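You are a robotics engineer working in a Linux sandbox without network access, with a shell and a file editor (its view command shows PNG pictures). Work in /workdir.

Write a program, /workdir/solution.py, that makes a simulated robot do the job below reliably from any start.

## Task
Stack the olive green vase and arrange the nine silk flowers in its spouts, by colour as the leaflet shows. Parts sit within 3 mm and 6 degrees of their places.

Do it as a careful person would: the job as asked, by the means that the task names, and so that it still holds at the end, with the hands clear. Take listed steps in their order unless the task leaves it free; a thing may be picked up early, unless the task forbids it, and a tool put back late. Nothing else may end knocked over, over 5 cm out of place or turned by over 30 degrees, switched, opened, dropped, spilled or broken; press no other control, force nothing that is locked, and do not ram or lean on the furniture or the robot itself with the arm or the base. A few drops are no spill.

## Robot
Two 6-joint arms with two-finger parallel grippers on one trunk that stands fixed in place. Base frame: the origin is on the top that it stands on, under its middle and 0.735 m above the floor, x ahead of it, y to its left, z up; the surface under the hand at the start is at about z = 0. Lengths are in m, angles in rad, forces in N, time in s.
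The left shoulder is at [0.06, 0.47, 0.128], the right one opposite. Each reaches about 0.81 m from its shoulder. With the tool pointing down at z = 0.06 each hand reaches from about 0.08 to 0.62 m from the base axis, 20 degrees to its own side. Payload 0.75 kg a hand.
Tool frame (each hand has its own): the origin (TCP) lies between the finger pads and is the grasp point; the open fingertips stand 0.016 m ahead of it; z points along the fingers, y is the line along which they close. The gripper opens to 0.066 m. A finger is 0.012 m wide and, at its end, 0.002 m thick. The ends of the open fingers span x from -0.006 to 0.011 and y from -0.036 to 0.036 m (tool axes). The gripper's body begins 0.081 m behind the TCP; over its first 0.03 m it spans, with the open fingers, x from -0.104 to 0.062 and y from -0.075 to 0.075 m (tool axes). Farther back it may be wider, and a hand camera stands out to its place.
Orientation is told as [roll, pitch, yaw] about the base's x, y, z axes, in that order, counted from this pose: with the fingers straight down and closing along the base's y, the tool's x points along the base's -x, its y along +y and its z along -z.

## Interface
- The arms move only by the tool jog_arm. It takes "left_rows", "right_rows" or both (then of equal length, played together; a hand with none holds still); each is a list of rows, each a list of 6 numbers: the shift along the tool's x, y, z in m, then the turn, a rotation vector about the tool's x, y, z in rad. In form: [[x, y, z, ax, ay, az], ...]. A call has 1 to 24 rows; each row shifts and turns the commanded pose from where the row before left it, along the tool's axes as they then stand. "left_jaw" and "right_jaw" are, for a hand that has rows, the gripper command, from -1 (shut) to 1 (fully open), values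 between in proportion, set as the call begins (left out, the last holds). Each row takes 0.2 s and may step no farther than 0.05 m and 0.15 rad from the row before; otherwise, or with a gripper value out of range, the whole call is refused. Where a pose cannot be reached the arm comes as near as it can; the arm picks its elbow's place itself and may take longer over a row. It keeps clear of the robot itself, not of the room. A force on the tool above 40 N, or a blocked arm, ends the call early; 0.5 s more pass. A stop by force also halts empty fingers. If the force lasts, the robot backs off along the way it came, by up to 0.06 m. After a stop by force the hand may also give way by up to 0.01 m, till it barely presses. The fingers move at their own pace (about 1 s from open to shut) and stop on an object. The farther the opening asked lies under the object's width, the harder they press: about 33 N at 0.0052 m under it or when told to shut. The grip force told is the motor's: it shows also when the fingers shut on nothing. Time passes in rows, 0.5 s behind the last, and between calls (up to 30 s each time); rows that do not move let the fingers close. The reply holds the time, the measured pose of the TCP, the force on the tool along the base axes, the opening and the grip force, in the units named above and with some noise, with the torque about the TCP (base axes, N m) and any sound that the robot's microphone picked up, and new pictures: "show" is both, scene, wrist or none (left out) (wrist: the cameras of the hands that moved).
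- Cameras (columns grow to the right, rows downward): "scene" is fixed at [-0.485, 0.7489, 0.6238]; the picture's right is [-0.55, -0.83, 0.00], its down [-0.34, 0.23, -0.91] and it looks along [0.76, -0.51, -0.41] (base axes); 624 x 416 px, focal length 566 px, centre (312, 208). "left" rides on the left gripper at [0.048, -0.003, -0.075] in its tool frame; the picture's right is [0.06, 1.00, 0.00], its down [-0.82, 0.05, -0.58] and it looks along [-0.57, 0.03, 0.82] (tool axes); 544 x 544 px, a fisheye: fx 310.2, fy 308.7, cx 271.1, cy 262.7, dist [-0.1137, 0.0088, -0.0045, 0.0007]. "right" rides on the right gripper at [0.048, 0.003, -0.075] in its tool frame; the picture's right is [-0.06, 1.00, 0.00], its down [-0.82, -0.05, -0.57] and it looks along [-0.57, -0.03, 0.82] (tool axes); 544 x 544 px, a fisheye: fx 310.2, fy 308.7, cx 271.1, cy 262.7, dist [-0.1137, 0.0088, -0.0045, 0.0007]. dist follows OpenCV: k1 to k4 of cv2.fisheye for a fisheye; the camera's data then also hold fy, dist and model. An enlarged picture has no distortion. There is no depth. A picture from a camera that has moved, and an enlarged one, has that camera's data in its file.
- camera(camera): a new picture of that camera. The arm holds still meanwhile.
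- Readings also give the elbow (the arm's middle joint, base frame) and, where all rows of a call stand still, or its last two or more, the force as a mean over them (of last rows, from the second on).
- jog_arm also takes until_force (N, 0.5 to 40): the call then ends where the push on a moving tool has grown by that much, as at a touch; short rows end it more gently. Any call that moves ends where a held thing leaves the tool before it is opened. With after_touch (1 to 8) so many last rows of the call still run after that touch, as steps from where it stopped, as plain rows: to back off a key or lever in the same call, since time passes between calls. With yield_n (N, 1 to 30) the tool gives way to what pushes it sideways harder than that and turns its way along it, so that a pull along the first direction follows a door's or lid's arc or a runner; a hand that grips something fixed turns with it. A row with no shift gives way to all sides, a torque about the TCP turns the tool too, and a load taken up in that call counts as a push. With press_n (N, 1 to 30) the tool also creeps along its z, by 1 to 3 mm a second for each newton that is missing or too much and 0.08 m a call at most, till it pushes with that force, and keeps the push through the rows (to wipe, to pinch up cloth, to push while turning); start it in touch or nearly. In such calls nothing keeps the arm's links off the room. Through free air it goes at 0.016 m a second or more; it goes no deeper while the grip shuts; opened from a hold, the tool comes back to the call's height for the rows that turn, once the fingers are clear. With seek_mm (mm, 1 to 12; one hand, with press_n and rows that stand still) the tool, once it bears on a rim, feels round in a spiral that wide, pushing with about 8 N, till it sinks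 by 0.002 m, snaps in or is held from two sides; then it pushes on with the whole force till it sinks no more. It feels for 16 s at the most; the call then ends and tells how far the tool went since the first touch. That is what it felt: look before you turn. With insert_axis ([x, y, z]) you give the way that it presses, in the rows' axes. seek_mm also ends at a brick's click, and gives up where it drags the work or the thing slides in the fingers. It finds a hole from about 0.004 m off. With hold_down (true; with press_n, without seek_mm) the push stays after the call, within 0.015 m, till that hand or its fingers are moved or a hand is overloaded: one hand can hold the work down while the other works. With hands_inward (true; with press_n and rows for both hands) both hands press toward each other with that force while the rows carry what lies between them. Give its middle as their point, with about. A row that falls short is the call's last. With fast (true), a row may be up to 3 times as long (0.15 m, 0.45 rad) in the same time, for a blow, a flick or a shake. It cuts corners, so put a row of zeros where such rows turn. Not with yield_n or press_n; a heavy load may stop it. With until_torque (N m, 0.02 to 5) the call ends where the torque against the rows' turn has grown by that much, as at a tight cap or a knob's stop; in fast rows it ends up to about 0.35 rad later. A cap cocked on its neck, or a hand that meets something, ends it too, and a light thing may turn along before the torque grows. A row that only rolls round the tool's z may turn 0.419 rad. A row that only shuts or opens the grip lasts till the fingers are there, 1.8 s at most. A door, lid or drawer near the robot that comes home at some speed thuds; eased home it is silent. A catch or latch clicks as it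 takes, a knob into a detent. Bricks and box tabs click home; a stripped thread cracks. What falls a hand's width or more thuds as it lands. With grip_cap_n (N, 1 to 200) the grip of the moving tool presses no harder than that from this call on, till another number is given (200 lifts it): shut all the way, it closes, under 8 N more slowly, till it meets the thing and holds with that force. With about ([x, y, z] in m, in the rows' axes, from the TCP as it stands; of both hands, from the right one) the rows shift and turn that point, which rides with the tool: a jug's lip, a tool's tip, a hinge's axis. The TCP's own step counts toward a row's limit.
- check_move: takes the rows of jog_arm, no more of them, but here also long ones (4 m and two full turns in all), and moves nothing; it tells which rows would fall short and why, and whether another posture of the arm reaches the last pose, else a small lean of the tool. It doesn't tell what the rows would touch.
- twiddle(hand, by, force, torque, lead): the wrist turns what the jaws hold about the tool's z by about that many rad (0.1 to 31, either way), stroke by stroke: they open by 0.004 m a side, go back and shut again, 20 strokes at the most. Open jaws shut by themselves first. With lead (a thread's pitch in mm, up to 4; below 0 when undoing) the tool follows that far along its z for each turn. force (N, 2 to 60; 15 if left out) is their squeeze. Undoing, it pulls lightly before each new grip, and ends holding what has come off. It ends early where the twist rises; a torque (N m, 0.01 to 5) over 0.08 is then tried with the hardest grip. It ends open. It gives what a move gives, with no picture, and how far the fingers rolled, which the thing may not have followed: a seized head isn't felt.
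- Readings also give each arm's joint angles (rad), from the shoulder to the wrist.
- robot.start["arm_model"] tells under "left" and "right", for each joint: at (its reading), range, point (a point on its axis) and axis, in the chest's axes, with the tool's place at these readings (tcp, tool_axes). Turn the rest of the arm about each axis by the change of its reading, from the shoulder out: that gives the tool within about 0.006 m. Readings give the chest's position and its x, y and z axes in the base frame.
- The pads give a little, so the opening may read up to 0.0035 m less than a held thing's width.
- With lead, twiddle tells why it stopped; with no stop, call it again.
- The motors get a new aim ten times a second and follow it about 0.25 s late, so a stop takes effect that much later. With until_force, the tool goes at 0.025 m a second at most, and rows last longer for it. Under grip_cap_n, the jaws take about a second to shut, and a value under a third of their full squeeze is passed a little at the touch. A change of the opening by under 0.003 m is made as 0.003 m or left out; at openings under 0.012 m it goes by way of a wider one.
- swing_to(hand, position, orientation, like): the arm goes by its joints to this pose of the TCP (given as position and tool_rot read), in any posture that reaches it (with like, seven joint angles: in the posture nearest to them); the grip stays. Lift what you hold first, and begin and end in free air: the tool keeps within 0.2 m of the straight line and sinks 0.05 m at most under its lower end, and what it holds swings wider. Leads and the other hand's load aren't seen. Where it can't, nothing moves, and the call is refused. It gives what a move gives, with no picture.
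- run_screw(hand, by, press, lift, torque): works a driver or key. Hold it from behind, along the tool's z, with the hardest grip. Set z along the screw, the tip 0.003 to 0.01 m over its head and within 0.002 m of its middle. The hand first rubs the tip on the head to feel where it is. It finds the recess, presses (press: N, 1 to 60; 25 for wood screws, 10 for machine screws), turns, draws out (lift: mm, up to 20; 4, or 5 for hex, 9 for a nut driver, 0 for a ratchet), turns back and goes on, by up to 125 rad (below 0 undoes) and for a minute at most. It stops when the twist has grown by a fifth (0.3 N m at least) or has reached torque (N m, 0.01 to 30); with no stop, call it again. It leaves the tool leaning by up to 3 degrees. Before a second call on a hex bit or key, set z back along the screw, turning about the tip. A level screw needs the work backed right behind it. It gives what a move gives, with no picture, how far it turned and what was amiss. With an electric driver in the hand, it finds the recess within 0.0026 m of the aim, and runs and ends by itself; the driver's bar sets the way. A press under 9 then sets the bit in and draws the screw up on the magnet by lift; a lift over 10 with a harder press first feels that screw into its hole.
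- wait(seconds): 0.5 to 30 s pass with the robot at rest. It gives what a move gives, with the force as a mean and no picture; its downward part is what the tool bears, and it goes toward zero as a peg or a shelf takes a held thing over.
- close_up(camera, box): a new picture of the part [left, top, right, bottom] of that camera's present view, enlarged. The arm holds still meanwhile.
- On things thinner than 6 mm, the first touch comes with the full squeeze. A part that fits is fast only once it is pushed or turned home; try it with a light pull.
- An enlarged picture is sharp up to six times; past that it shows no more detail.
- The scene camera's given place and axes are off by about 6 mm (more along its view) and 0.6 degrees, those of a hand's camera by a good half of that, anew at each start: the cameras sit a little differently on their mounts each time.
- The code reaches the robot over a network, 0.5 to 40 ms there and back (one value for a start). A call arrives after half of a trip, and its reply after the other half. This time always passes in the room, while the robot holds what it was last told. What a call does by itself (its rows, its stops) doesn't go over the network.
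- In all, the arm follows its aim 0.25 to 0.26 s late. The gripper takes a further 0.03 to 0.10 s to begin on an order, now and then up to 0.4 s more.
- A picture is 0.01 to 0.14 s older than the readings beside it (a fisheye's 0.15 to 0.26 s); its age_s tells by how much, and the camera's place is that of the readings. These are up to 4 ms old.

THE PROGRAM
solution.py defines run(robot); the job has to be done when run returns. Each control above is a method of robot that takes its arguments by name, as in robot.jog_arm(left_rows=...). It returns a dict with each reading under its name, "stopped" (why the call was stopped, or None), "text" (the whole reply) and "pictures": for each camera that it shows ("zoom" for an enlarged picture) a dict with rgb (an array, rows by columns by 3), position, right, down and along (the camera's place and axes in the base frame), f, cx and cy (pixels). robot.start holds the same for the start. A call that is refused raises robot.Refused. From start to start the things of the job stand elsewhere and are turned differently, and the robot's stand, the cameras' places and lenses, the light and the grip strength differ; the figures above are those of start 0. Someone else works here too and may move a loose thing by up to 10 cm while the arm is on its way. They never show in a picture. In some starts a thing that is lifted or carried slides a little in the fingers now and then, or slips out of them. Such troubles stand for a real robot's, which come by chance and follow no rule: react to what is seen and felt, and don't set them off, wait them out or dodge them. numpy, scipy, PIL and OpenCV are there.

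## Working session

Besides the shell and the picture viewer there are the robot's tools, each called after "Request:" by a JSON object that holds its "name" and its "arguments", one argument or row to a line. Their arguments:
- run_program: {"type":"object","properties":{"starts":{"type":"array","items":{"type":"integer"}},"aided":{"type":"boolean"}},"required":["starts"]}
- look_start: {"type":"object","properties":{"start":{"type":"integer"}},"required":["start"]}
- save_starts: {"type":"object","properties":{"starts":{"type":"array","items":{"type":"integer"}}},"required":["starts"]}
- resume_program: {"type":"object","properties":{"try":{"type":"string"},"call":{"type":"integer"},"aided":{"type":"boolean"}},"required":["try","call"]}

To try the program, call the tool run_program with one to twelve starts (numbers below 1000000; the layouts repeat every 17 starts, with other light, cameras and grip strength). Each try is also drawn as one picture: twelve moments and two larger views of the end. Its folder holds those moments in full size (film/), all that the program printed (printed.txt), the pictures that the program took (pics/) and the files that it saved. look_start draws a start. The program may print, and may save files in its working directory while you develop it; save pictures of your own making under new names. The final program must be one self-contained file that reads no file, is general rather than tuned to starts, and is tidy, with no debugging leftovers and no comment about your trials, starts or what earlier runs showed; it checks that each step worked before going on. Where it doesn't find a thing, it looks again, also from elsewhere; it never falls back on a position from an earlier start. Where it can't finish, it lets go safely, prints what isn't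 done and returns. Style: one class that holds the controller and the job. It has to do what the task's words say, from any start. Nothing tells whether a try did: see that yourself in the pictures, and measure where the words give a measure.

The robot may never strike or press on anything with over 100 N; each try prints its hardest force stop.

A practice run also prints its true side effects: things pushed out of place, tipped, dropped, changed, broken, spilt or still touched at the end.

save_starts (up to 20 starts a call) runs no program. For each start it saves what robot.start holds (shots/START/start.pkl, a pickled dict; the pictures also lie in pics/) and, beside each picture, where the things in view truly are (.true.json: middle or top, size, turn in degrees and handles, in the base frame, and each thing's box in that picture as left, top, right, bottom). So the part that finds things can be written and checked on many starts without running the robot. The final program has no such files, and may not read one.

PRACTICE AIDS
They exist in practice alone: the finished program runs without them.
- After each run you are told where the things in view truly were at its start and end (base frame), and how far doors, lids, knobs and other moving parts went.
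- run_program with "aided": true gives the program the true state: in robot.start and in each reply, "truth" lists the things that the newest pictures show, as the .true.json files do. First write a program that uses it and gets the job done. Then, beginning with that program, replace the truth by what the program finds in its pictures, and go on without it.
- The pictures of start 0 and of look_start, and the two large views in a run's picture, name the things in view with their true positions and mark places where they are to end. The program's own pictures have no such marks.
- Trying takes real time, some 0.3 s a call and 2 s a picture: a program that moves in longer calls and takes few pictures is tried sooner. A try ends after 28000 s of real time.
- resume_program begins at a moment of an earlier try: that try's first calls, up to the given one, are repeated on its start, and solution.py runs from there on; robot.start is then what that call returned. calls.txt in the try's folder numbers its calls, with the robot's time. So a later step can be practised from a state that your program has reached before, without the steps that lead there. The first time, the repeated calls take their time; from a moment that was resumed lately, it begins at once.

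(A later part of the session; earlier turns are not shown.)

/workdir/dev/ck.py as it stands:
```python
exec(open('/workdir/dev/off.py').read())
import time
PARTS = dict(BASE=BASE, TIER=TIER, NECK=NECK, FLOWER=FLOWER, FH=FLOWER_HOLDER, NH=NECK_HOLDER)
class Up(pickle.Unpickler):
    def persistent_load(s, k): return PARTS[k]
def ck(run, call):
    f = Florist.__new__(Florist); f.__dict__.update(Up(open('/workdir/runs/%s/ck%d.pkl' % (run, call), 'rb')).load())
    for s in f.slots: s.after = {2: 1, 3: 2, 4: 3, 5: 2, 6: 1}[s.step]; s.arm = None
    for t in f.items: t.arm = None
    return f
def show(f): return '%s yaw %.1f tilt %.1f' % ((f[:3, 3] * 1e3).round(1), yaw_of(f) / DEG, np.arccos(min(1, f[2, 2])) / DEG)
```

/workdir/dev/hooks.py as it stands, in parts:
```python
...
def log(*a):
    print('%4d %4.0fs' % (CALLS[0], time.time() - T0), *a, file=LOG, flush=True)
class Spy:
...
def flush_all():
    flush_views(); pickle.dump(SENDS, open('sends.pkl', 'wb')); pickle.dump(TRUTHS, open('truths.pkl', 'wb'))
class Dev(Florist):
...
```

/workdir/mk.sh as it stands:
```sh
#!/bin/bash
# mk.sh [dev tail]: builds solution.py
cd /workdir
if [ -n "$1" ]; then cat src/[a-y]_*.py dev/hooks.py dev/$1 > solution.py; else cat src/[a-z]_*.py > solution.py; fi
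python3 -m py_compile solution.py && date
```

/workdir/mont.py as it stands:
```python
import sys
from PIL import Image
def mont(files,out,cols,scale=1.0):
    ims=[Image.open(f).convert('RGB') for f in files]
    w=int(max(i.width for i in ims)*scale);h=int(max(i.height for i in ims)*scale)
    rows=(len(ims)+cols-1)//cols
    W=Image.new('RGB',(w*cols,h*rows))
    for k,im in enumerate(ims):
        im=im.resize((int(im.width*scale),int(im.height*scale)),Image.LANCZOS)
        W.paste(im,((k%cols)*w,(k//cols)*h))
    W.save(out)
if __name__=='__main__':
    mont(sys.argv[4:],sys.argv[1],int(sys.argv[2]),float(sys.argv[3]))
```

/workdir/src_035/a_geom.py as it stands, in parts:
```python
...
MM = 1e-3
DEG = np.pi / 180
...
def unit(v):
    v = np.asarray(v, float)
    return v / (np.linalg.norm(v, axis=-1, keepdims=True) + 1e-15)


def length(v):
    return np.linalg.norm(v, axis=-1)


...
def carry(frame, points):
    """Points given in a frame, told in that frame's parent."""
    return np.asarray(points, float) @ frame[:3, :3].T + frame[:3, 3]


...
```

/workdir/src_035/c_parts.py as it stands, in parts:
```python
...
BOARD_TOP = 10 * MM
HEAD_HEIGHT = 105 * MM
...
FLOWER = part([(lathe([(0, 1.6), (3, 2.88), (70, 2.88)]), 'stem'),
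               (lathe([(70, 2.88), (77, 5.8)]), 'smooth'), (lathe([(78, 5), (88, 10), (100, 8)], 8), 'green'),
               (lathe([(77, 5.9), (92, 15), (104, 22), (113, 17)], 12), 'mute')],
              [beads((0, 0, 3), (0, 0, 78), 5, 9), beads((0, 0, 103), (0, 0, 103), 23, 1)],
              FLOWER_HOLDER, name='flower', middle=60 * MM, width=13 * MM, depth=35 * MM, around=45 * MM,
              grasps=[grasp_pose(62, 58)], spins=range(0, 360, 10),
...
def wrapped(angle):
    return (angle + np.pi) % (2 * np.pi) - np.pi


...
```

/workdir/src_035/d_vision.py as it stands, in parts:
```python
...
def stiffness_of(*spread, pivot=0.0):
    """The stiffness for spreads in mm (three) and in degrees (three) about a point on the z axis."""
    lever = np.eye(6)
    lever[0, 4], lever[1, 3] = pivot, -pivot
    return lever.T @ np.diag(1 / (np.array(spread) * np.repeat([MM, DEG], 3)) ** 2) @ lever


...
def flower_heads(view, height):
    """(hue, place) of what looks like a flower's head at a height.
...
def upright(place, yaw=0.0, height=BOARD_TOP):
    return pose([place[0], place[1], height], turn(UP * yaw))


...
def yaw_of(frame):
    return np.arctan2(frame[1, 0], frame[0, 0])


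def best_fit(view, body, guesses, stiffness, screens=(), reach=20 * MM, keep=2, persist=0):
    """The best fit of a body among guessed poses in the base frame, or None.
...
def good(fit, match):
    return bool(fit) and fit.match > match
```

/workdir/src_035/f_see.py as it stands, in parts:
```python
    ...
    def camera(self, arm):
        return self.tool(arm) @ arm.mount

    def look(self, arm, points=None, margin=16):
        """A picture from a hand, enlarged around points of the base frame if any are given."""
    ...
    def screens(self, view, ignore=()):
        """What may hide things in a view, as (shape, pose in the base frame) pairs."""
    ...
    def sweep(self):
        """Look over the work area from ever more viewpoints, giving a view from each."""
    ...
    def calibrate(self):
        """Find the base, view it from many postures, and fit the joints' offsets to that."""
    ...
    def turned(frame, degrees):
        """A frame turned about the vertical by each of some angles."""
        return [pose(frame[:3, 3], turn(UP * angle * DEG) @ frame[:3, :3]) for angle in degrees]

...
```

```bash
cd /workdir && cp solution.py dev/solution_036.py && ls runs/036_start61 | head; ls runs/036_start61/pics | wc -l; grep -n "close_up\|camera" runs/036_start61/calls.txt | head -150 | awk '{printf "%s %s %s %s| ", $1,$2,$3,$4}' | head -c 4000
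```

```text
calls.txt
film
film.png
pics
printed.txt
solution.py
262
1:1 0.0 s close_up| 2:2 0.3 s close_up| 5:5 8.8 s camera| 7:7 12.9 s camera| 8:8 13.5 s close_up| 10:10 17.6 s close_up| 12:12 22.2 s close_up| 14:14 26.6 s close_up| 16:16 32.3 s close_up| 18:18 36.6 s close_up| 23:23 50.2 s close_up| 25:25 55.0 s close_up| 27:27 59.5 s close_up| 29:29 64.8 s close_up| 31:31 69.5 s close_up| 33:33 74.4 s camera| 34:34 75.7 s close_up| 35:35 76.4 s close_up| 37:37 79.6 s camera| 40:40 88.9 s camera| 42:42 93.0 s camera| 44:44 96.7 s camera| 46:46 100.5 s camera| 48:48 105.9 s camera| 52:52 115.8 s camera| 54:54 120.1 s camera| 56:56 125.8 s close_up| 58:58 127.2 s close_up| 63:63 130.9 s close_up| 69:69 136.6 s close_up| 72:72 142.9 s close_up| 73:73 143.0 s close_up| 79:79 148.6 s close_up| 92:92 160.6 s close_up| 96:96 172.5 s close_up| 99:99 174.8 s close_up| 103:103 178.1 s close_up| 110:110 185.1 s close_up| 113:113 191.7 s close_up| 114:114 191.8 s close_up| 119:119 196.0 s close_up| 132:132 208.5 s close_up| 137:137 224.7 s close_up| 140:140 227.0 s close_up| 145:145 231.3 s close_up| 153:153 239.8 s close_up| 157:157 251.6 s close_up| 158:158 251.6 s close_up| 162:162 255.2 s close_up| 179:179 271.3 s close_up| 184:184 289.6 s close_up| 186:186 290.9 s close_up| 192:192 296.2 s close_up| 200:200 303.7 s close_up| 203:203 311.1 s close_up| 204:204 311.1 s close_up| 210:210 316.5 s close_up| 227:227 332.3 s close_up| 232:232 348.9 s close_up| 237:237 367.4 s close_up| 240:240 369.6 s close_up| 244:244 372.7 s close_up| 252:252 380.4 s close_up| 255:255 387.4 s close_up| 256:256 387.4 s close_up| 261:261 391.8 s close_up| 278:278 408.3 s close_up| 283:283 425.2 s close_up| 285:285 426.6 s close_up| 291:291 431.8 s close_up| 299:299 439.3 s close_up| 303:303 453.8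 s close_up| 304:304 453.9 s close_up| 308:308 457.2 s close_up| 325:325 472.9 s close_up| 330:330 490.3 s close_up| 332:332 491.6 s close_up| 336:336 494.4 s close_up| 344:344 502.1 s close_up| 347:347 509.2 s close_up| 348:348 509.3 s close_up| 351:351 511.5 s close_up| 368:368 527.8 s close_up| 370:370 533.5 s close_up| 373:373 535.8 s close_up| 380:380 542.1 s close_up| 388:388 550.0 s close_up| 393:393 567.4 s close_up| 394:394 567.5 s close_up| 398:398 571.3 s close_up| 415:415 586.9 s close_up| 420:420 606.0 s close_up| 423:423 608.2 s close_up| 429:429 613.3 s close_up| 437:437 620.8 s close_up| 439:439 624.0 s close_up| 440:440 624.0 s close_up| 443:443 626.1 s close_up| 460:460 642.1 s close_up| 465:465 661.7 s close_up| 467:467 663.0 s close_up| 471:471 666.0 s close_up| 479:479 673.5 s close_up| 481:481 678.1 s close_up| 482:482 678.2 s close_up| 486:486 681.8 s close_up| 503:503 698.2 s close_up| 506:506 705.3 s close_up| 508:508 706.6 s close_up| 512:512 709.6 s close_up| 520:520 717.5 s close_up| 522:522 722.4 s close_up| 523:523 722.4 s close_up| 527:527 726.9 s close_up| 545:545 743.5 s close_up| 550:550 758.6 s close_up| 551:551 758.9 s close_up| 552:552 759.1 s close_up| 553:553 759.6 s close_up| 554:554 760.0 s close_up| 555:555 760.4 s close_up| 556:556 760.7 s close_up| 557:557 761.0 s close_up| 558:558 761.4 s close_up| 560:560 766.8 s close_up| 561:561 767.1 s close_up| 562:562 767.5 s close_up| 564:564 773.1 s close_up| 
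```

View /workdir/runs/036_start61/film.png

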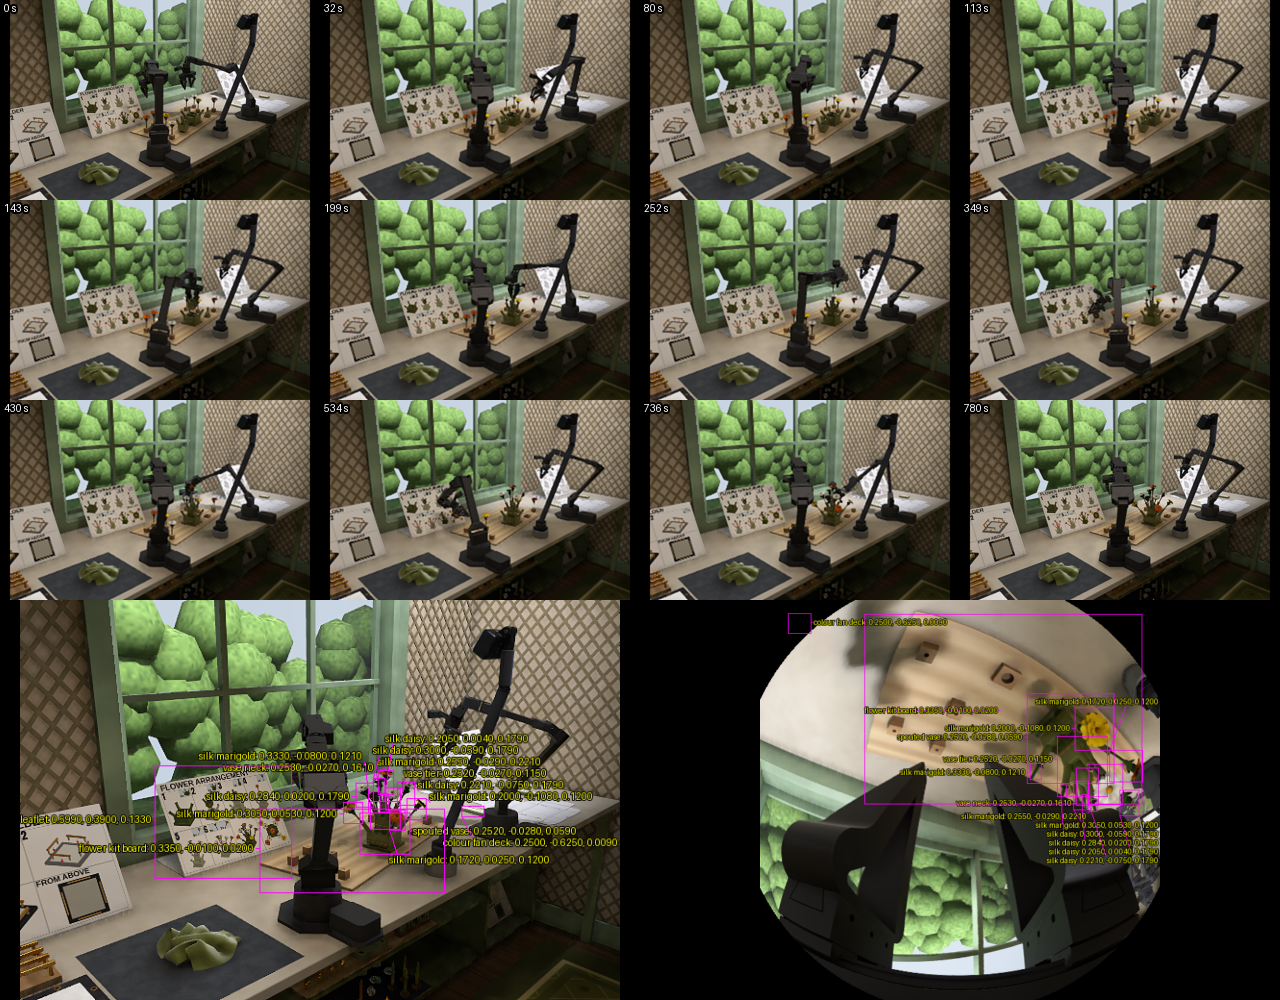

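```bash
cd /workdir && ls runs/036_start61/pics | grep png | tr '\n' ' ' | head -c 1500; echo; sed -n 228,238p runs/036_start61/calls.txt | cut -c1-200
```

```text
000_left.png 000_right.png 000_scene.png 001_zoom.png 002_zoom.png 006_right.png 008_right.png 009_zoom.png 012_zoom.png 014_zoom.png 017_zoom.png 020_zoom.png 022_zoom.png 029_zoom.png 032_zoom.png 034_zoom.png 037_zoom.png 039_zoom.png 042_left.png 043_zoom.png 044_zoom.png 047_left.png 051_right.png 053_right.png 056_right.png 058_right.png 061_right.png 066_left.png 069_left.png 071_zoom.png 074_zoom.png 079_zoom.png 086_zoom.png 090_zoom.png 091_zoom.png 097_zoom.png 112_zoom.png 117_zoom.png 120_zoom.png 125_zoom.png 132_zoom.png 136_zoom.png 137_zoom.png 142_zoom.png 156_zoom.png 163_zoom.png 166_zoom.png 171_zoom.png 180_zoom.png 185_zoom.png 186_zoom.png 190_zoom.png 208_zoom.png 214_zoom.png 216_zoom.png 223_zoom.png 231_zoom.png 235_zoom.png 236_zoom.png 242_zoom.png 260_zoom.png 266_zoom.png 272_zoom.png 275_zoom.png 279_zoom.png 287_zoom.png 291_zoom.png 292_zoom.png 297_zoom.png 315_zoom.png 320_zoom.png 322_zoom.png 329_zoom.png 337_zoom.png 342_zoom.png 343_zoom.png 347_zoom.png 364_zoom.png 370_zoom.png 372_zoom.png 376_zoom.png 384_zoom.png 388_zoom.png 389_zoom.png 392_zoom.png 409_zoom.png 412_zoom.png 415_zoom.png 422_zoom.png 430_zoom.png 436_zoom.png 437_zoom.png 441_zoom.png 458_zoom.png 464_zoom.png 467_zoom.png 473_zoom.png 481_zoom.png 483_zoom.png 484_zoom.png 487_zoom.png 505_zoom.png 510_zoom.png 513_zoom.png 517_zoom.png 525_zoom.png 527_zoom.png 528_zoom.png 532_zoom.png 550_zoom.png 553_zoom.png 555_zoom.png 559_zoom.png 567_zoom.png 569_zoom.
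228 336.8 s jog_arm
229 339.9 s jog_arm
230 344.6 s jog_arm
231 348.9 s jog_arm
232 348.9 s close_up
233 354.6 s jog_arm
234 358.9 s jog_arm
235 363.2 s jog_arm
236 367.4 s jog_arm
237 367.4 s close_up
238 368.7 s jog_arm
```

```bash
cd /workdir/runs/036_start61/pics && python3 /workdir/mont.py /tmp/m.jpg 3 0.75 266_zoom.png 272_zoom.png 047_left.png 066_left.png 069_left.png 042_left.png
```

```text
(no output)
```

View /tmp/m.jpg

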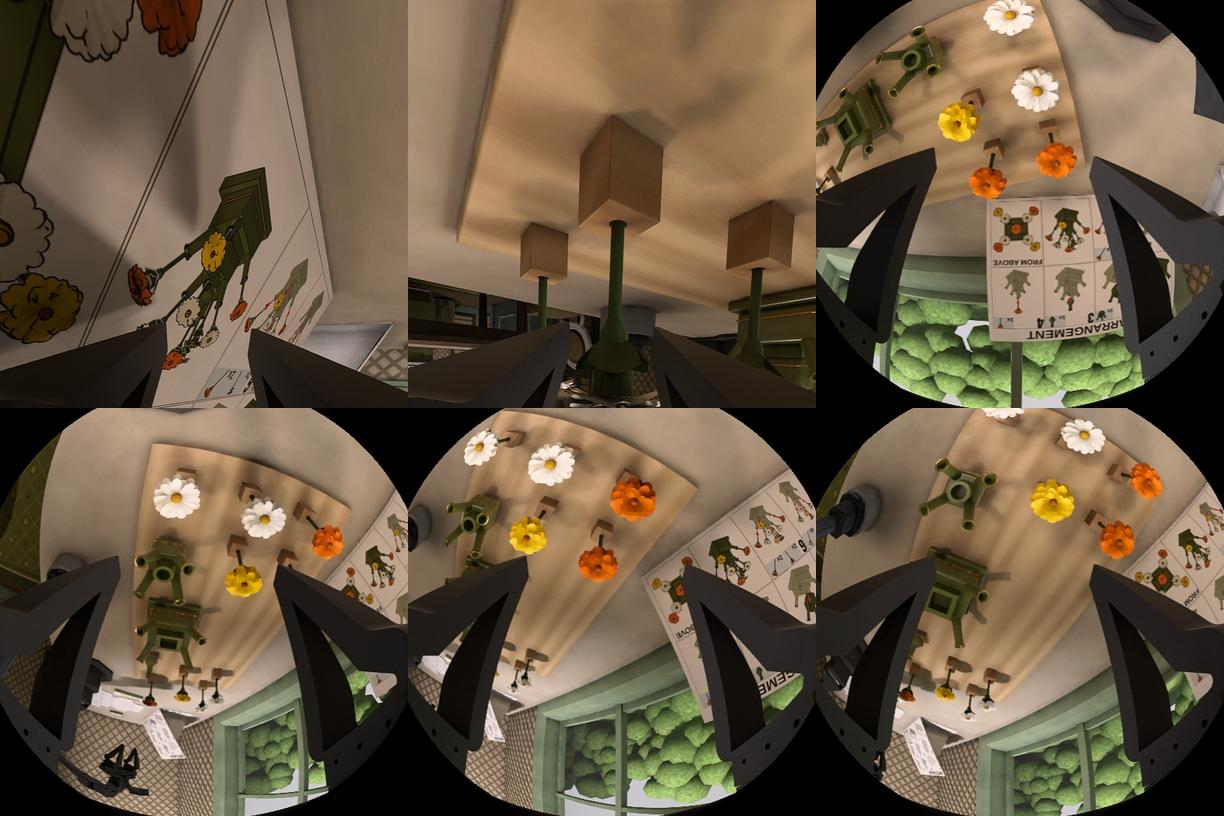

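```bash
cd /workdir && cat dev/off.py dev/ed.py dev/p23.py && cat > dev/t9.py <<'EOF'
TRUE = np.array([[.344,.309],[.362,-.229],[.292,-.336],[.281,.198],[.458,-.301],[.158,.269],[.251,.289],[.458,-.205],[.373,.218]])
def run(robot):
    f = Dev(Spy(robot))
    try:
        f.calibrate()
        for view in f.sweep():
            for hue, place in flower_heads(view, BOARD_TOP + HEAD_HEIGHT):
                steep = unit(view.camera[:3, 3] - np.r_[place, BOARD_TOP + HEAD_HEIGHT])[2]
                if steep < 0.5: continue
                st = stiffness_of(6, 6, 1.5, 0.4, 0.4, 8)
                fit = best_fit(view, FLOWER.standing, [upright(place, yaw * DEG) for yaw in range(0, 90, 10)], st, f.screens(view), reach=9 * MM, keep=3)
                k = length(TRUE - place).argmin()
                if not good(fit, 0.45): 
                    log('FL', view.call, k, '%.0f %.2f %.2f' % (length(TRUE[k] - place) * 1e3, hue, steep), '0 0 0 0 0 0 0 0', *(place*1e3).round()); continue
                close = f.look(view.arm, carry(fit.place, FLOWER.standing.points))
                fine = best_fit(close, FLOWER.standing, f.turned(upright(fit.place[:3, 3], yaw_of(fit.place)), (0, -10, 10)), st, f.screens(close), reach=5 * MM, persist=1)
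                fine = fine or Record(match=0, count=0, place=fit.place)
                log('FL', view.call, k, '%.0f %.2f %.2f' % (length(TRUE[k] - place) * 1e3, hue, steep), '%.2f %d %.1f' % (fit.match, fit.count, length(fit.place[:2, 3] - TRUE[k]) * 1e3),
                    '%.2f %d %.1f %.1f' % (fine.match, fine.count, length(fine.place[:2, 3] - TRUE[k]) * 1e3, wrapped(4 * (yaw_of(fine.place) - 12 * DEG)) / 4 / DEG), close.call, *(place*1e3).round())
    except Exception:
        import traceback; log(traceback.format_exc()); print('CRASH')
    finally: flush_all()
EOF
./mk.sh t9.py
```

```text
# offline harness
import glob, pickle, sys, os
src = ''.join(open(f).read() for f in sorted(glob.glob('/workdir/src/[a-y]_*.py')))
exec(compile(src, 'all_src', 'exec'))
np.set_printoptions(precision=1, suppress=True, linewidth=200)
TRUE = [('white',.158,.269),('white',.251,.289),('white',.458,-.301),('white',.458,-.205),('yellow',.281,.198),('yellow',.362,-.229),('orange',.344,.309),('orange',.373,.218),('orange',.292,-.336)]
def load(p):
    d = pickle.load(open(p, 'rb'))
    rgb = cv2.imdecode(d['rgb'], 1)
    pic = dict(rgb=rgb, f=1, cx=0, cy=0, right=[1,0,0], down=[0,1,0], along=[0,0,1], position=[0,0,0])
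    v = view_of(pic); v.lens = d['lens']; v.camera = d['camera']; v.opening = d['opening']; v.d = d; v.name = os.path.basename(p)[:-4]
    v.tool = v.camera @ inverse(d['mount']) if d['arm'] else None
    return v
def draw(v, items, scale=1, gamma=0.7):
    im = (255 * (v.rgb[..., ::-1] / 255.) ** gamma).astype(np.uint8)
    im = cv2.resize(im, None, fx=scale, fy=scale, interpolation=cv2.INTER_CUBIC)
    for body, frame, screens in items:
        e = outline(v.lens, body, frame, screens)
        px, _ = on_picture(v.lens, e, frame)
        for p, g in zip((px + .5) * scale - .5, e.green): im[int(round(p[1])), int(round(p[0]))] = (255, 0, 255) if g else (255, 255, 0)
    return im
def sub(path, old, new, count=1):
    s = open(path).read()
    assert s.count(old) >= 1, (path, old)
    open(path, 'w').write(s.replace(old, new) if count == 0 else s.replace(old, new, count))
def between(path, a, b, new):
    s = open(path).read()
    i = s.index(a); j = s.index(b, i) if b else len(s)
    open(path, 'w').write(s[:i] + new + s[j:])
exec(open('/workdir/dev/ck.py').read())
for run in sorted(glob.glob('runs/035_*') + glob.glob('runs/031_*') + glob.glob('runs/02[3-6]_*')):
  for c in (1, 2):
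    p = '%s/v/%04d.pkl' % (run, c)
    if not os.path.exists(p): continue
    v = load(p); m = v.d['mount']; body = fingers(v.opening)
    old = max(v.d['fits'], key=lambda f: f[3])
    fits = [track(v, body, shifted(inverse(m), UP * d * MM), stiffness_of(5, 5, 5, 0.1, 0.1, 0.1), search=45, reaches=(14, 9, 6, 4, 3, 2.5)) for d in range(-16, 17, 4)]
    b = max(fits, key=lambda f: f.match)
    print(run[-11:], v.d['arm'][0], 'old %.2f' % old[3], 'new %.2f' % b.match, (b.frame[:3, 3] - inverse(m)[:3, 3]) * 1e3, ' '.join('%2.0f' % (99 * f.match) for f in fits))
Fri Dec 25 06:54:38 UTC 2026
```

Request:
{"name": "run_program", "arguments": {
  "starts": [61,54,57,52,49,44,41,62]
}}

```text
start 61: the program ran to its end; ended at 185 s after 153 calls; force stops 0; side effects: none; picture: runs/037_start61/film.png
truly, at the start (base frame, m): vase tier middle [0.186, 0.137, 0.057], turned -78.0 degrees; vase neck middle [0.254, -0.206, 0.047], turned -78.0 degrees; silk marigold middle [0.344, 0.309, 0.067], turned -78.0 degrees; silk marigold middle [0.362, -0.229, 0.067], turned -78.0 degrees; silk marigold middle [0.292, -0.336, 0.067], turned -78.0 degrees; silk marigold middle [0.281, 0.198, 0.067], turned -78.0 degrees; silk daisy middle [0.458, -0.301, 0.067], turned -78.0 degrees; silk daisy middle [0.158, 0.269, 0.067], turned -78.0 degrees; silk daisy middle [0.251, 0.289, 0.067], turned -78.0 degrees; silk daisy middle [0.458, -0.205, 0.067], turned -78.0 degrees; silk marigold middle [0.373, 0.218, 0.067], turned -78.0 degrees; spouted vase middle [0.252, -0.028, 0.059], turned -78.0 degrees; flower kit board middle [0.335, -0.01, 0.02], turned -78.0 degrees; leaflet middle [0.599, 0.39, 0.133], turned -91.0 degrees
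truly, at the end (base frame, m): vase tier middle [0.186, 0.137, 0.057], turned -78.0 degrees; vase neck middle [0.254, -0.206, 0.047], turned -78.0 degrees; silk marigold middle [0.344, 0.309, 0.067], turned -78.0 degrees; silk marigold middle [0.362, -0.229, 0.067], turned -78.0 degrees; silk marigold middle [0.292, -0.336, 0.067], turned -78.0 degrees; silk marigold middle [0.281, 0.198, 0.067], turned -78.0 degrees; silk daisy middle [0.458, -0.301, 0.067], turned -78.0 degrees; silk daisy middle [0.158, 0.269, 0.067], turned -78.0 degrees; silk daisy middle [0.251, 0.289, 0.067], turned -78.0 degrees; silk daisy middle [0.458, -0.205, 0.067], turned -78.0 degrees; silk marigold middle [0.373, 0.218, 0.067], turned -78.0 degrees; colour fan deck middle [0.25, -0.625, 0.009], turned -4.0 degrees; leaflet middle [0.599, 0.39, 0.133], turned -91.0 degrees; spouted vase middle [0.252, -0.028, 0.059], turned -78.0 degrees

start 54: the program ran to its end; ended at 180 s after 146 calls; force stops 0; side effects: none; picture: runs/037_start54/film.png
truly, at the start (base frame, m): vase tier middle [0.186, 0.137, 0.057], turned -78.0 degrees; vase neck middle [0.254, -0.206, 0.047], turned -78.0 degrees; silk marigold middle [0.344, 0.309, 0.067], turned -78.0 degrees; silk marigold middle [0.362, -0.229, 0.067], turned -78.0 degrees; silk marigold middle [0.292, -0.336, 0.067], turned -78.0 degrees; silk marigold middle [0.281, 0.198, 0.067], turned -78.0 degrees; silk daisy middle [0.458, -0.301, 0.067], turned -78.0 degrees; silk daisy middle [0.158, 0.269, 0.067], turned -78.0 degrees; silk daisy middle [0.251, 0.289, 0.067], turned -78.0 degrees; silk daisy middle [0.458, -0.205, 0.067], turned -78.0 degrees; silk marigold middle [0.373, 0.218, 0.067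], turned -78.0 degrees; spouted vase middle [0.252, -0.028, 0.059], turned -78.0 degrees; flower kit board middle [0.335, -0.01, 0.02], turned -78.0 degrees; leaflet middle [0.566, 0.431, 0.133], turned -84.0 degrees
truly, at the end (base frame, m): vase tier middle [0.186, 0.137, 0.057], turned -78.0 degrees; vase neck middle [0.254, -0.206, 0.047], turned -78.0 degrees; silk marigold middle [0.344, 0.309, 0.067], turned -78.0 degrees; silk marigold middle [0.362, -0.229, 0.067], turned -78.0 degrees; silk marigold middle [0.292, -0.336, 0.067], turned -78.0 degrees; silk marigold middle [0.281, 0.198, 0.067], turned -78.0 degrees; silk daisy middle [0.458, -0.301, 0.067], turned -78.0 degrees; silk daisy middle [0.158, 0.269, 0.067], turned -78.0 degrees; silk daisy middle [0.251, 0.289, 0.067], turned -78.0 degrees; silk daisy middle [0.458, -0.205, 0.067], turned -78.0 degrees; silk marigold middle [0.373, 0.218, 0.067], turned -78.0 degrees; colour fan deck middle [0.25, -0.625, 0.009], turned -4.0 degrees; leaflet middle [0.566, 0.431, 0.133], turned -84.0 degrees; spouted vase middle [0.252, -0.028, 0.059], turned -78.0 degrees

start 57: the program ran to its end; ended at 188 s after 151 calls; force stops 0; side effects: none; picture: runs/037_start57/film.png
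truly, at the start (base frame, m): vase tier middle [0.186, 0.137, 0.057], turned -78.0 degrees; vase neck middle [0.254, -0.206, 0.047], turned -78.0 degrees; silk marigold middle [0.344, 0.309, 0.067], turned -78.0 degrees; silk marigold middle [0.362, -0.229, 0.067], turned -78.0 degrees; silk marigold middle [0.292, -0.336, 0.067], turned -78.0 degrees; silk marigold middle [0.281, 0.198, 0.067], turned -78.0 degrees; silk daisy middle [0.458, -0.301, 0.067], turned -78.0 degrees; silk daisy middle [0.158, 0.269, 0.067], turned -78.0 degrees; silk daisy middle [0.251, 0.289, 0.067], turned -78.0 degrees; silk daisy middle [0.458, -0.205, 0.067], turned -78.0 degrees; silk marigold middle [0.373, 0.218, 0.067], turned -78.0 degrees; spouted vase middle [0.252, -0.028, 0.059], turned -78.0 degrees; flower kit board middle [0.335, -0.01, 0.02], turned -78.0 degrees; leaflet middle [0.558, 0.421, 0.133], turned -82.0 degrees
truly, at the end (base frame, m): vase tier middle [0.186, 0.137, 0.057], turned -78.0 degrees; vase neck middle [0.254, -0.206, 0.047], turned -78.0 degrees; silk marigold middle [0.344, 0.309, 0.067], turned -78.0 degrees; silk marigold middle [0.362, -0.229, 0.067], turned -78.0 degrees; silk marigold middle [0.292, -0.336, 0.067], turned -78.0 degrees; silk marigold middle [0.281, 0.198, 0.067], turned -78.0 degrees; silk daisy middle [0.458, -0.301, 0.067], turned -78.0 degrees; silk daisy middle [0.158, 0.269, 0.067], turned -78.0 degrees; silk daisy middle [0.251, 0.289, 0.067], turned -78.0 degrees; silk daisy middle [0.458, -0.205, 0.067], turned -78.0 degrees; silk marigold middle [0.373, 0.218, 0.067], turned -78.0 degrees; colour fan deck middle [0.25, -0.625, 0.009], turned -4.0 degrees; leaflet middle [0.558, 0.421, 0.133], turned -82.0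 degrees; spouted vase middle [0.252, -0.028, 0.059], turned -78.0 degrees

start 52: the program ran to its end; ended at 179 s after 149 calls; force stops 0; side effects: none; picture: runs/037_start52/film.png
truly, at the start (base frame, m): vase tier middle [0.186, 0.137, 0.057], turned -78.0 degrees; vase neck middle [0.254, -0.206, 0.047], turned -78.0 degrees; silk marigold middle [0.344, 0.309, 0.067], turned -78.0 degrees; silk marigold middle [0.362, -0.229, 0.067], turned -78.0 degrees; silk marigold middle [0.292, -0.336, 0.067], turned -78.0 degrees; silk marigold middle [0.281, 0.198, 0.067], turned -78.0 degrees; silk daisy middle [0.458, -0.301, 0.067], turned -78.0 degrees; silk daisy middle [0.158, 0.269, 0.067], turned -78.0 degrees; silk daisy middle [0.251, 0.289, 0.067], turned -78.0 degrees; silk daisy middle [0.458, -0.205, 0.067], turned -78.0 degrees; silk marigold middle [0.373, 0.218, 0.067], turned -78.0 degrees; spouted vase middle [0.252, -0.028, 0.059], turned -78.0 degrees; flower kit board middle [0.335, -0.01, 0.02], turned -78.0 degrees; leaflet middle [0.589, 0.444, 0.133], turned -87.0 degrees
truly, at the end (base frame, m): vase tier middle [0.186, 0.137, 0.057], turned -78.0 degrees; vase neck middle [0.254, -0.206, 0.047], turned -78.0 degrees; silk marigold middle [0.344, 0.309, 0.067], turned -78.0 degrees; silk marigold middle [0.362, -0.229, 0.067], turned -78.0 degrees; silk marigold middle [0.292, -0.336, 0.067], turned -78.0 degrees; silk marigold middle [0.281, 0.198, 0.067], turned -78.0 degrees; silk daisy middle [0.458, -0.301, 0.067], turned -78.0 degrees; silk daisy middle [0.158, 0.269, 0.067], turned -78.0 degrees; silk daisy middle [0.251, 0.289, 0.067], turned -78.0 degrees; silk daisy middle [0.458, -0.205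, 0.067], turned -78.0 degrees; silk marigold middle [0.373, 0.218, 0.067], turned -78.0 degrees; colour fan deck middle [0.25, -0.625, 0.009], turned -4.0 degrees; leaflet middle [0.589, 0.444, 0.133], turned -87.0 degrees; spouted vase middle [0.252, -0.028, 0.059], turned -78.0 degrees

start 49: the program ran to its end; ended at 179 s after 153 calls; force stops 0; side effects: none; picture: runs/037_start49/film.png
truly, at the start (base frame, m): vase tier middle [0.186, 0.137, 0.057], turned -78.0 degrees; vase neck middle [0.254, -0.206, 0.047], turned -78.0 degrees; silk marigold middle [0.344, 0.309, 0.067], turned -78.0 degrees; silk marigold middle [0.362, -0.229, 0.067], turned -78.0 degrees; silk marigold middle [0.292, -0.336, 0.067], turned -78.0 degrees; silk marigold middle [0.281, 0.198, 0.067], turned -78.0 degrees; silk daisy middle [0.458, -0.301, 0.067], turned -78.0 degrees; silk daisy middle [0.158, 0.269, 0.067], turned -78.0 degrees; silk daisy middle [0.251, 0.289, 0.067], turned -78.0 degrees; silk daisy middle [0.458, -0.205, 0.067], turned -78.0 degrees; silk marigold middle [0.373, 0.218, 0.067], turned -78.0 degrees; spouted vase middle [0.252, -0.028, 0.059], turned -78.0 degrees; flower kit board middle [0.335, -0.01, 0.02], turned -78.0 degrees; leaflet middle [0.572, 0.449, 0.133], turned -86.0 degrees
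truly, at the end (base frame, m): vase tier middle [0.186, 0.137, 0.057], turned -78.0 degrees; vase neck middle [0.254, -0.206, 0.047], turned -78.0 degrees; silk marigold middle [0.344, 0.309, 0.067], turned -78.0 degrees; silk marigold middle [0.362, -0.229, 0.067], turned -78.0 degrees; silk marigold middle [0.292, -0.336, 0.067], turned -78.0 degrees; silk marigold middle [0.281, 0.198, 0.067], turned -78.0 degrees; silk daisy middle [0.458, -0.301, 0.067], turned -78.0 degrees; silk daisy middle [0.158, 0.269, 0.067], turned -78.0 degrees; silk daisy middle [0.251, 0.289, 0.067], turned -78.0 degrees; silk daisy middle [0.458, -0.205, 0.067], turned -78.0 degrees; silk marigold middle [0.373, 0.218, 0.067], turned -78.0 degrees; colour fan deck middle [0.25, -0.625, 0.009], turned -4.0 degrees; leaflet middle [0.572, 0.449, 0.133], turned -86.0 degrees; spouted vase middle [0.252, -0.028, 0.059], turned -78.0 degrees

start 44: the program ran to its end; ended at 183 s after 153 calls; force stops 0; side effects: none; picture: runs/037_start44/film.png
truly, at the start (base frame, m): vase tier middle [0.186, 0.137, 0.057], turned -78.0 degrees; vase neck middle [0.254, -0.206, 0.047], turned -78.0 degrees; silk marigold middle [0.344, 0.309, 0.067], turned -78.0 degrees; silk marigold middle [0.362, -0.229, 0.067], turned -78.0 degrees; silk marigold middle [0.292, -0.336, 0.067], turned -78.0 degrees; silk marigold middle [0.281, 0.198, 0.067], turned -78.0 degrees; silk daisy middle [0.458, -0.301, 0.067], turned -78.0 degrees; silk daisy middle [0.158, 0.269, 0.067], turned -78.0 degrees; silk daisy middle [0.251, 0.289, 0.067], turned -78.0 degrees; silk daisy middle [0.458, -0.205, 0.067], turned -78.0 degrees; silk marigold middle [0.373, 0.218, 0.067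], turned -78.0 degrees; spouted vase middle [0.252, -0.028, 0.059], turned -78.0 degrees; flower kit board middle [0.335, -0.01, 0.02], turned -78.0 degrees; leaflet middle [0.599, 0.39, 0.133], turned -91.0 degrees
truly, at the end (base frame, m): vase tier middle [0.186, 0.137, 0.057], turned -78.0 degrees; vase neck middle [0.254, -0.206, 0.047], turned -78.0 degrees; silk marigold middle [0.344, 0.309, 0.067], turned -78.0 degrees; silk marigold middle [0.362, -0.229, 0.067], turned -78.0 degrees; silk marigold middle [0.292, -0.336, 0.067], turned -78.0 degrees; silk marigold middle [0.281, 0.198, 0.067], turned -78.0 degrees; silk daisy middle [0.458, -0.301, 0.067], turned -78.0 degrees; silk daisy middle [0.158, 0.269, 0.067], turned -78.0 degrees; silk daisy middle [0.251, 0.289, 0.067], turned -78.0 degrees; silk daisy middle [0.458, -0.205, 0.067], turned -78.0 degrees; silk marigold middle [0.373, 0.218, 0.067], turned -78.0 degrees; colour fan deck middle [0.25, -0.625, 0.009], turned -4.0 degrees; leaflet middle [0.599, 0.39, 0.133], turned -91.0 degrees; spouted vase middle [0.252, -0.028, 0.059], turned -78.0 degrees

start 41: the program ran to its end; ended at 189 s after 168 calls; force stops 0; side effects: none; picture: runs/037_start41/film.png
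truly, at the start (base frame, m): vase tier middle [0.186, 0.137, 0.057], turned -78.0 degrees; vase neck middle [0.254, -0.206, 0.047], turned -78.0 degrees; silk marigold middle [0.344, 0.309, 0.067], turned -78.0 degrees; silk marigold middle [0.362, -0.229, 0.067], turned -78.0 degrees; silk marigold middle [0.292, -0.336, 0.067], turned -78.0 degrees; silk marigold middle [0.281, 0.198, 0.067], turned -78.0 degrees; silk daisy middle [0.458, -0.301, 0.067], turned -78.0 degrees; silk daisy middle [0.158, 0.269, 0.067], turned -78.0 degrees; silk daisy middle [0.251, 0.289, 0.067], turned -78.0 degrees; silk daisy middle [0.458, -0.205, 0.067], turned -78.0 degrees; silk marigold middle [0.373, 0.218, 0.067], turned -78.0 degrees; spouted vase middle [0.252, -0.028, 0.059], turned -78.0 degrees; flower kit board middle [0.335, -0.01, 0.02], turned -78.0 degrees
truly, at the end (base frame, m): vase tier middle [0.186, 0.137, 0.057], turned -78.0 degrees; vase neck middle [0.254, -0.206, 0.047], turned -78.0 degrees; silk marigold middle [0.344, 0.309, 0.067], turned -78.0 degrees; silk marigold middle [0.362, -0.229, 0.067], turned -78.0 degrees; silk marigold middle [0.292, -0.336, 0.067], turned -78.0 degrees; silk marigold middle [0.281, 0.198, 0.067], turned -78.0 degrees; silk daisy middle [0.458, -0.301, 0.067], turned -78.0 degrees; silk daisy middle [0.158, 0.269, 0.067], turned -78.0 degrees; silk daisy middle [0.251, 0.289, 0.067], turned -78.0 degrees; silk daisy middle [0.458, -0.205, 0.067], turned -78.0 degrees; silk marigold middle [0.373, 0.218, 0.067], turned -78.0 degrees; colour fan deck middle [0.25, -0.625, 0.009], turned -4.0 degrees; leaflet middle [0.569, 0.507, 0.133], turned -86.0 degrees; spouted vase middle [0.252, -0.028, 0.059], turned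 -78.0 degrees

start 62: the program ran to its end; ended at 182 s after 141 calls; force stops 0; side effects: none; picture: runs/037_start62/film.png
truly, at the start (base frame, m): vase tier middle [0.186, 0.137, 0.057], turned -78.0 degrees; vase neck middle [0.254, -0.206, 0.047], turned -78.0 degrees; silk marigold middle [0.344, 0.309, 0.067], turned -78.0 degrees; silk marigold middle [0.362, -0.229, 0.067], turned -78.0 degrees; silk marigold middle [0.292, -0.336, 0.067], turned -78.0 degrees; silk marigold middle [0.281, 0.198, 0.067], turned -78.0 degrees; silk daisy middle [0.458, -0.301, 0.067], turned -78.0 degrees; silk daisy middle [0.158, 0.269, 0.067], turned -78.0 degrees; silk daisy middle [0.251, 0.289, 0.067], turned -78.0 degrees; silk daisy middle [0.458, -0.205, 0.067], turned -78.0 degrees; silk marigold middle [0.373, 0.218, 0.067], turned -78.0 degrees; spouted vase middle [0.252, -0.028, 0.059], turned -78.0 degrees; flower kit board middle [0.335, -0.01, 0.02], turned -78.0 degrees; leaflet middle [0.593, 0.443, 0.133], turned -94.0 degrees
truly, at the end (base frame, m): vase tier middle [0.186, 0.137, 0.057], turned -78.0 degrees; vase neck middle [0.254, -0.206, 0.047], turned -78.0 degrees; silk marigold middle [0.344, 0.309, 0.067], turned -78.0 degrees; silk marigold middle [0.362, -0.229, 0.067], turned -78.0 degrees; silk marigold middle [0.292, -0.336, 0.067], turned -78.0 degrees; silk marigold middle [0.281, 0.198, 0.067], turned -78.0 degrees; silk daisy middle [0.458, -0.301, 0.067], turned -78.0 degrees; silk daisy middle [0.158, 0.269, 0.067], turned -78.0 degrees; silk daisy middle [0.251, 0.289, 0.067], turned -78.0 degrees; silk daisy middle [0.458, -0.205, 0.067], turned -78.0 degrees; silk marigold middle [0.373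, 0.218, 0.067], turned -78.0 degrees; colour fan deck middle [0.25, -0.625, 0.009], turned -4.0 degrees; leaflet middle [0.593, 0.443, 0.133], turned -94.0 degrees; spouted vase middle [0.252, -0.028, 0.059], turned -78.0 degrees
```

```bash
cd /workdir && cat > dev/p24.py <<'EOF'
import glob, numpy as np, sys
np.set_printoptions(precision=2, suppress=True, linewidth=200)
rows=[]
for r in sorted(glob.glob('runs/037_*')):
    for l in open(r+'/log.txt'):
        w=l.split()
        if len(w)>2 and w[2]=='FL': rows.append([int(r[-2:])]+[float(x) for x in w[3:]])
        elif 'CAL' in l: print(r[-2:], l[12:].strip()[-14:], end=' ')
a=np.array(rows)
# start, view, k, dist, hue, steep, m, n, err, m2, n2, err2, yaw, call, x, y
print(); real=a[:,3]<25
print('real', real.sum(), 'false', (~real).sum())
print('FALSE'); print(a[~real & (a[:,6]>0.55)][:, [0,1,3,4,5,6,7,9,10,13,14,15]])
R=a[real]
print('wide match pct', np.percentile(R[:,6],[2,5,10,25,50,75]))
for lo,hi in ((0,.01),(.45,.6),(.6,.72),(.72,.85),(.85,1.1)):
    s=R[(R[:,6]>=lo)&(R[:,6]<hi)]
    print(lo,hi,len(s),'fine', np.percentile(s[:,9],[0,5,25,50,75]),'n',np.percentile(s[:,10],[0,5,50]),'err',np.percentile(s[:,8],[50,95]),np.percentile(s[:,11],[50,95,100]), 'yaw', np.percentile(np.abs(s[:,12]),[50,95,100]))
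for lo,hi in ((0,.55),(.55,.62),(.62,.68),(.68,.75),(.75,.85),(.85,1.1)):
    s=R[(R[:,9]>=lo)&(R[:,9]<hi)&(R[:,6]>0)]
    print('fine',lo,hi,len(s),'err',np.percentile(s[:,11],[50,95,100]), 'yaw', np.percentile(np.abs(s[:,12]),[50,95,100]))
EOF
python3 dev/p24.py
```

```text
41 ] [0.96, 0.97] 44 ] [0.84, 0.97] 49 )] [0.91, 1.0] 52 )] [0.9, 0.99] 54 ] [0.98, 0.92] 57 )] [0.96, 0.9] 61 )] [1.0, 0.95] 62 ] [0.97, 0.92] 
real 515 false 378
FALSE
[[  41.     42.    160.     -1.      0.65    0.57   35.      0.33   94.     44.    508.    304.  ]
 [  41.     48.    166.     -1.      0.6     0.57   21.      0.43   60.     51.    498.    372.  ]
 [  41.     48.    156.     -1.      0.61    0.56   34.      0.47  166.     52.    500.    308.  ]
 [  41.     91.    150.     -1.      0.56    0.59   32.      0.34   97.     96.    494.    316.  ]
 [  41.    100.    135.     -1.      0.66    0.65   37.      0.53  104.    105.    172.    118.  ]
 [  41.    110.    163.     -1.      0.56    0.58   26.      0.35  112.    114.    512.    304.  ]
 [  41.    110.    103.     -1.      0.97    0.67   12.      0.48   62.    115.    218.    116.  ]
 [  41.    121.    107.     -1.      0.92    0.6    20.      0.44  136.    124.    214.    114.  ]
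 [  41.    140.    160.     -1.      0.65    0.57   35.      0.31  170.    145.    504.    318.  ]
 [  41.    165.    114.     -1.      0.85    0.56   34.      0.34  128.    167.    248.   -228.  ]
 [  44.     86.    160.     -1.      0.52    0.58   31.      0.4    98.     90.    524.    272.  ]
 [  44.     94.    207.     -1.      0.65    0.59   37.      0.46  136.     97.    550.    330.  ]
 [  49.     81.    152.     -1.      0.56    0.62   32.      0.54   98.     85.    494.    332.  ]
 [  49.     89.    193.     -1.      0.69    0.71   38.      0.64  112.     93.    518.    392.  ]
 [  49.     99.     45.     -1.      0.69    0.63   35.      0.44  125.    100.    416.    230.  ]
 [  49.    128.    193.     -1.      0.64    0.56   34.      0.42  166.    131.    516.    396.  ]
 [  49.    128.    166.     -1.      0.65    0.57   35.      0.49  170.    132.    508.    334.  ]
 [  49.    128.    148.     -1.      0.62    0.6    35.      0.31  166.    133.    512.    268.  ]
 [  52.     77.    161.     -1.      0.55    0.59   32.      0.47  100.     81.    504.    326.  ]
 [  52.     95.     53.     -1.      0.68    0.57   35.      0.41  123.     96.    426.    224.  ]
 [  52.    123.    154.     -1.      0.61    0.59   27.      0.27  165.    128.    520.    264.  ]
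 [  54.     77.     55.     -1.      0.69    0.56   36.      0.43  115.     80.    398.    318.  ]
 [  54.     77.    140.     -1.      0.57    0.56   32.      0.43   98.     82.    484.    314.  ]
 [  54.     86.    176.     -1.      0.71    0.58   38.      0.54  123.     87.    508.    374.  ]
 [  57.     33.    337.     -1.      0.6     0.61   31.      0.43  108.     36.      2.    -30.  ]
 [  57.     40.    142.     -1.      0.63    0.65   34.      0.51  165.     41.    490.    298.  ]
 [  57.     80.     56.     -1.      0.69    0.65   37.      0.43  121.     83.    400.    310.  ]
 [  57.     89.    168.     -1.      0.72    0.71   38.      0.59  131.     91.    502.    366.  ]
 [  57.    108.    109.     -1.      0.51    0.6    20.      0.49   79.    112.    482.    222.  ]
 [  61.     33.    336.     -1.      0.6     0.61   33.      0.34  103.     37.      4.    -30.  ]
 [  61.     84.     83.     -1.      0.65    0.57   37.      0.41  125.     87.    424.    286.  ]
 [  61.     91.    205.     -1.      0.66    0.63   35.      0.44  116.     94.    548.    330.  ]
 [  61.     99.     63.     -1.      0.67    0.65   34.      0.42  110.    102.    434.    234.  ]
 [  62.     31.    164.     -1.      0.64    0.56   34.      0.36   95.     32.    508.    318.  ]
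 [  62.     90.    107.     -1.      0.97    0.69   13.      0.38   65.     94.    218.    112.  ]]
wide match pct [0.   0.   0.69 0.81 0.89 0.94]
0 0.01 27 fine [0. 0. 0. 0. 0.] n [0. 0. 0.] err [0. 0.] [0. 0. 0.] yaw [0. 0. 0.]
0.45 0.6 7 fine [0.34 0.37 0.47 0.52 0.78] n [56. 56. 68.] err [6.7  8.88] [ 8.3  10.09 10.6 ] yaw [ 2.3  28.84 29.8 ]
0.6 0.72 32 fine [0.46 0.52 0.68 0.83 0.93] n [41.  50.1 83. ] err [ 9.95 18.98] [ 7.05 12.56 13.5 ] yaw [ 1.05 34.11 35.4 ]
0.72 0.85 109 fine [0.4  0.48 0.75 0.82 0.86] n [ 35.  61. 110.] err [ 6.2 12.8] [ 5.7  12.44 14.3 ] yaw [ 0.6   5.78 34.6 ]
0.85 1.1 340 fine [0.53 0.68 0.8  0.87 0.92] n [ 55.  70. 127.] err [ 5.7  12.31] [ 5.45 12.11 14.4 ] yaw [0.5 1.4 4.1]
fine 0 0.55 19 err [ 5.2  11.03 12.2 ] yaw [ 6.3  34.68 35.4 ]
fine 0.55 0.62 8 err [ 6.4  10.48 10.9 ] yaw [ 2.1  14.42 19.5 ]
fine 0.62 0.68 16 err [ 7.5  11.35 11.5 ] yaw [ 1.   10.55 33.8 ]
fine 0.68 0.75 39 err [ 6.4  11.57 13.1 ] yaw [0.7  2.52 2.8 ]
fine 0.75 0.85 149 err [ 5.6  11.98 13.7 ] yaw [0.6  1.66 4.1 ]
fine 0.85 1.1 257 err [ 5.7  12.72 14.4 ] yaw [0.5 1.3 2.4]
```

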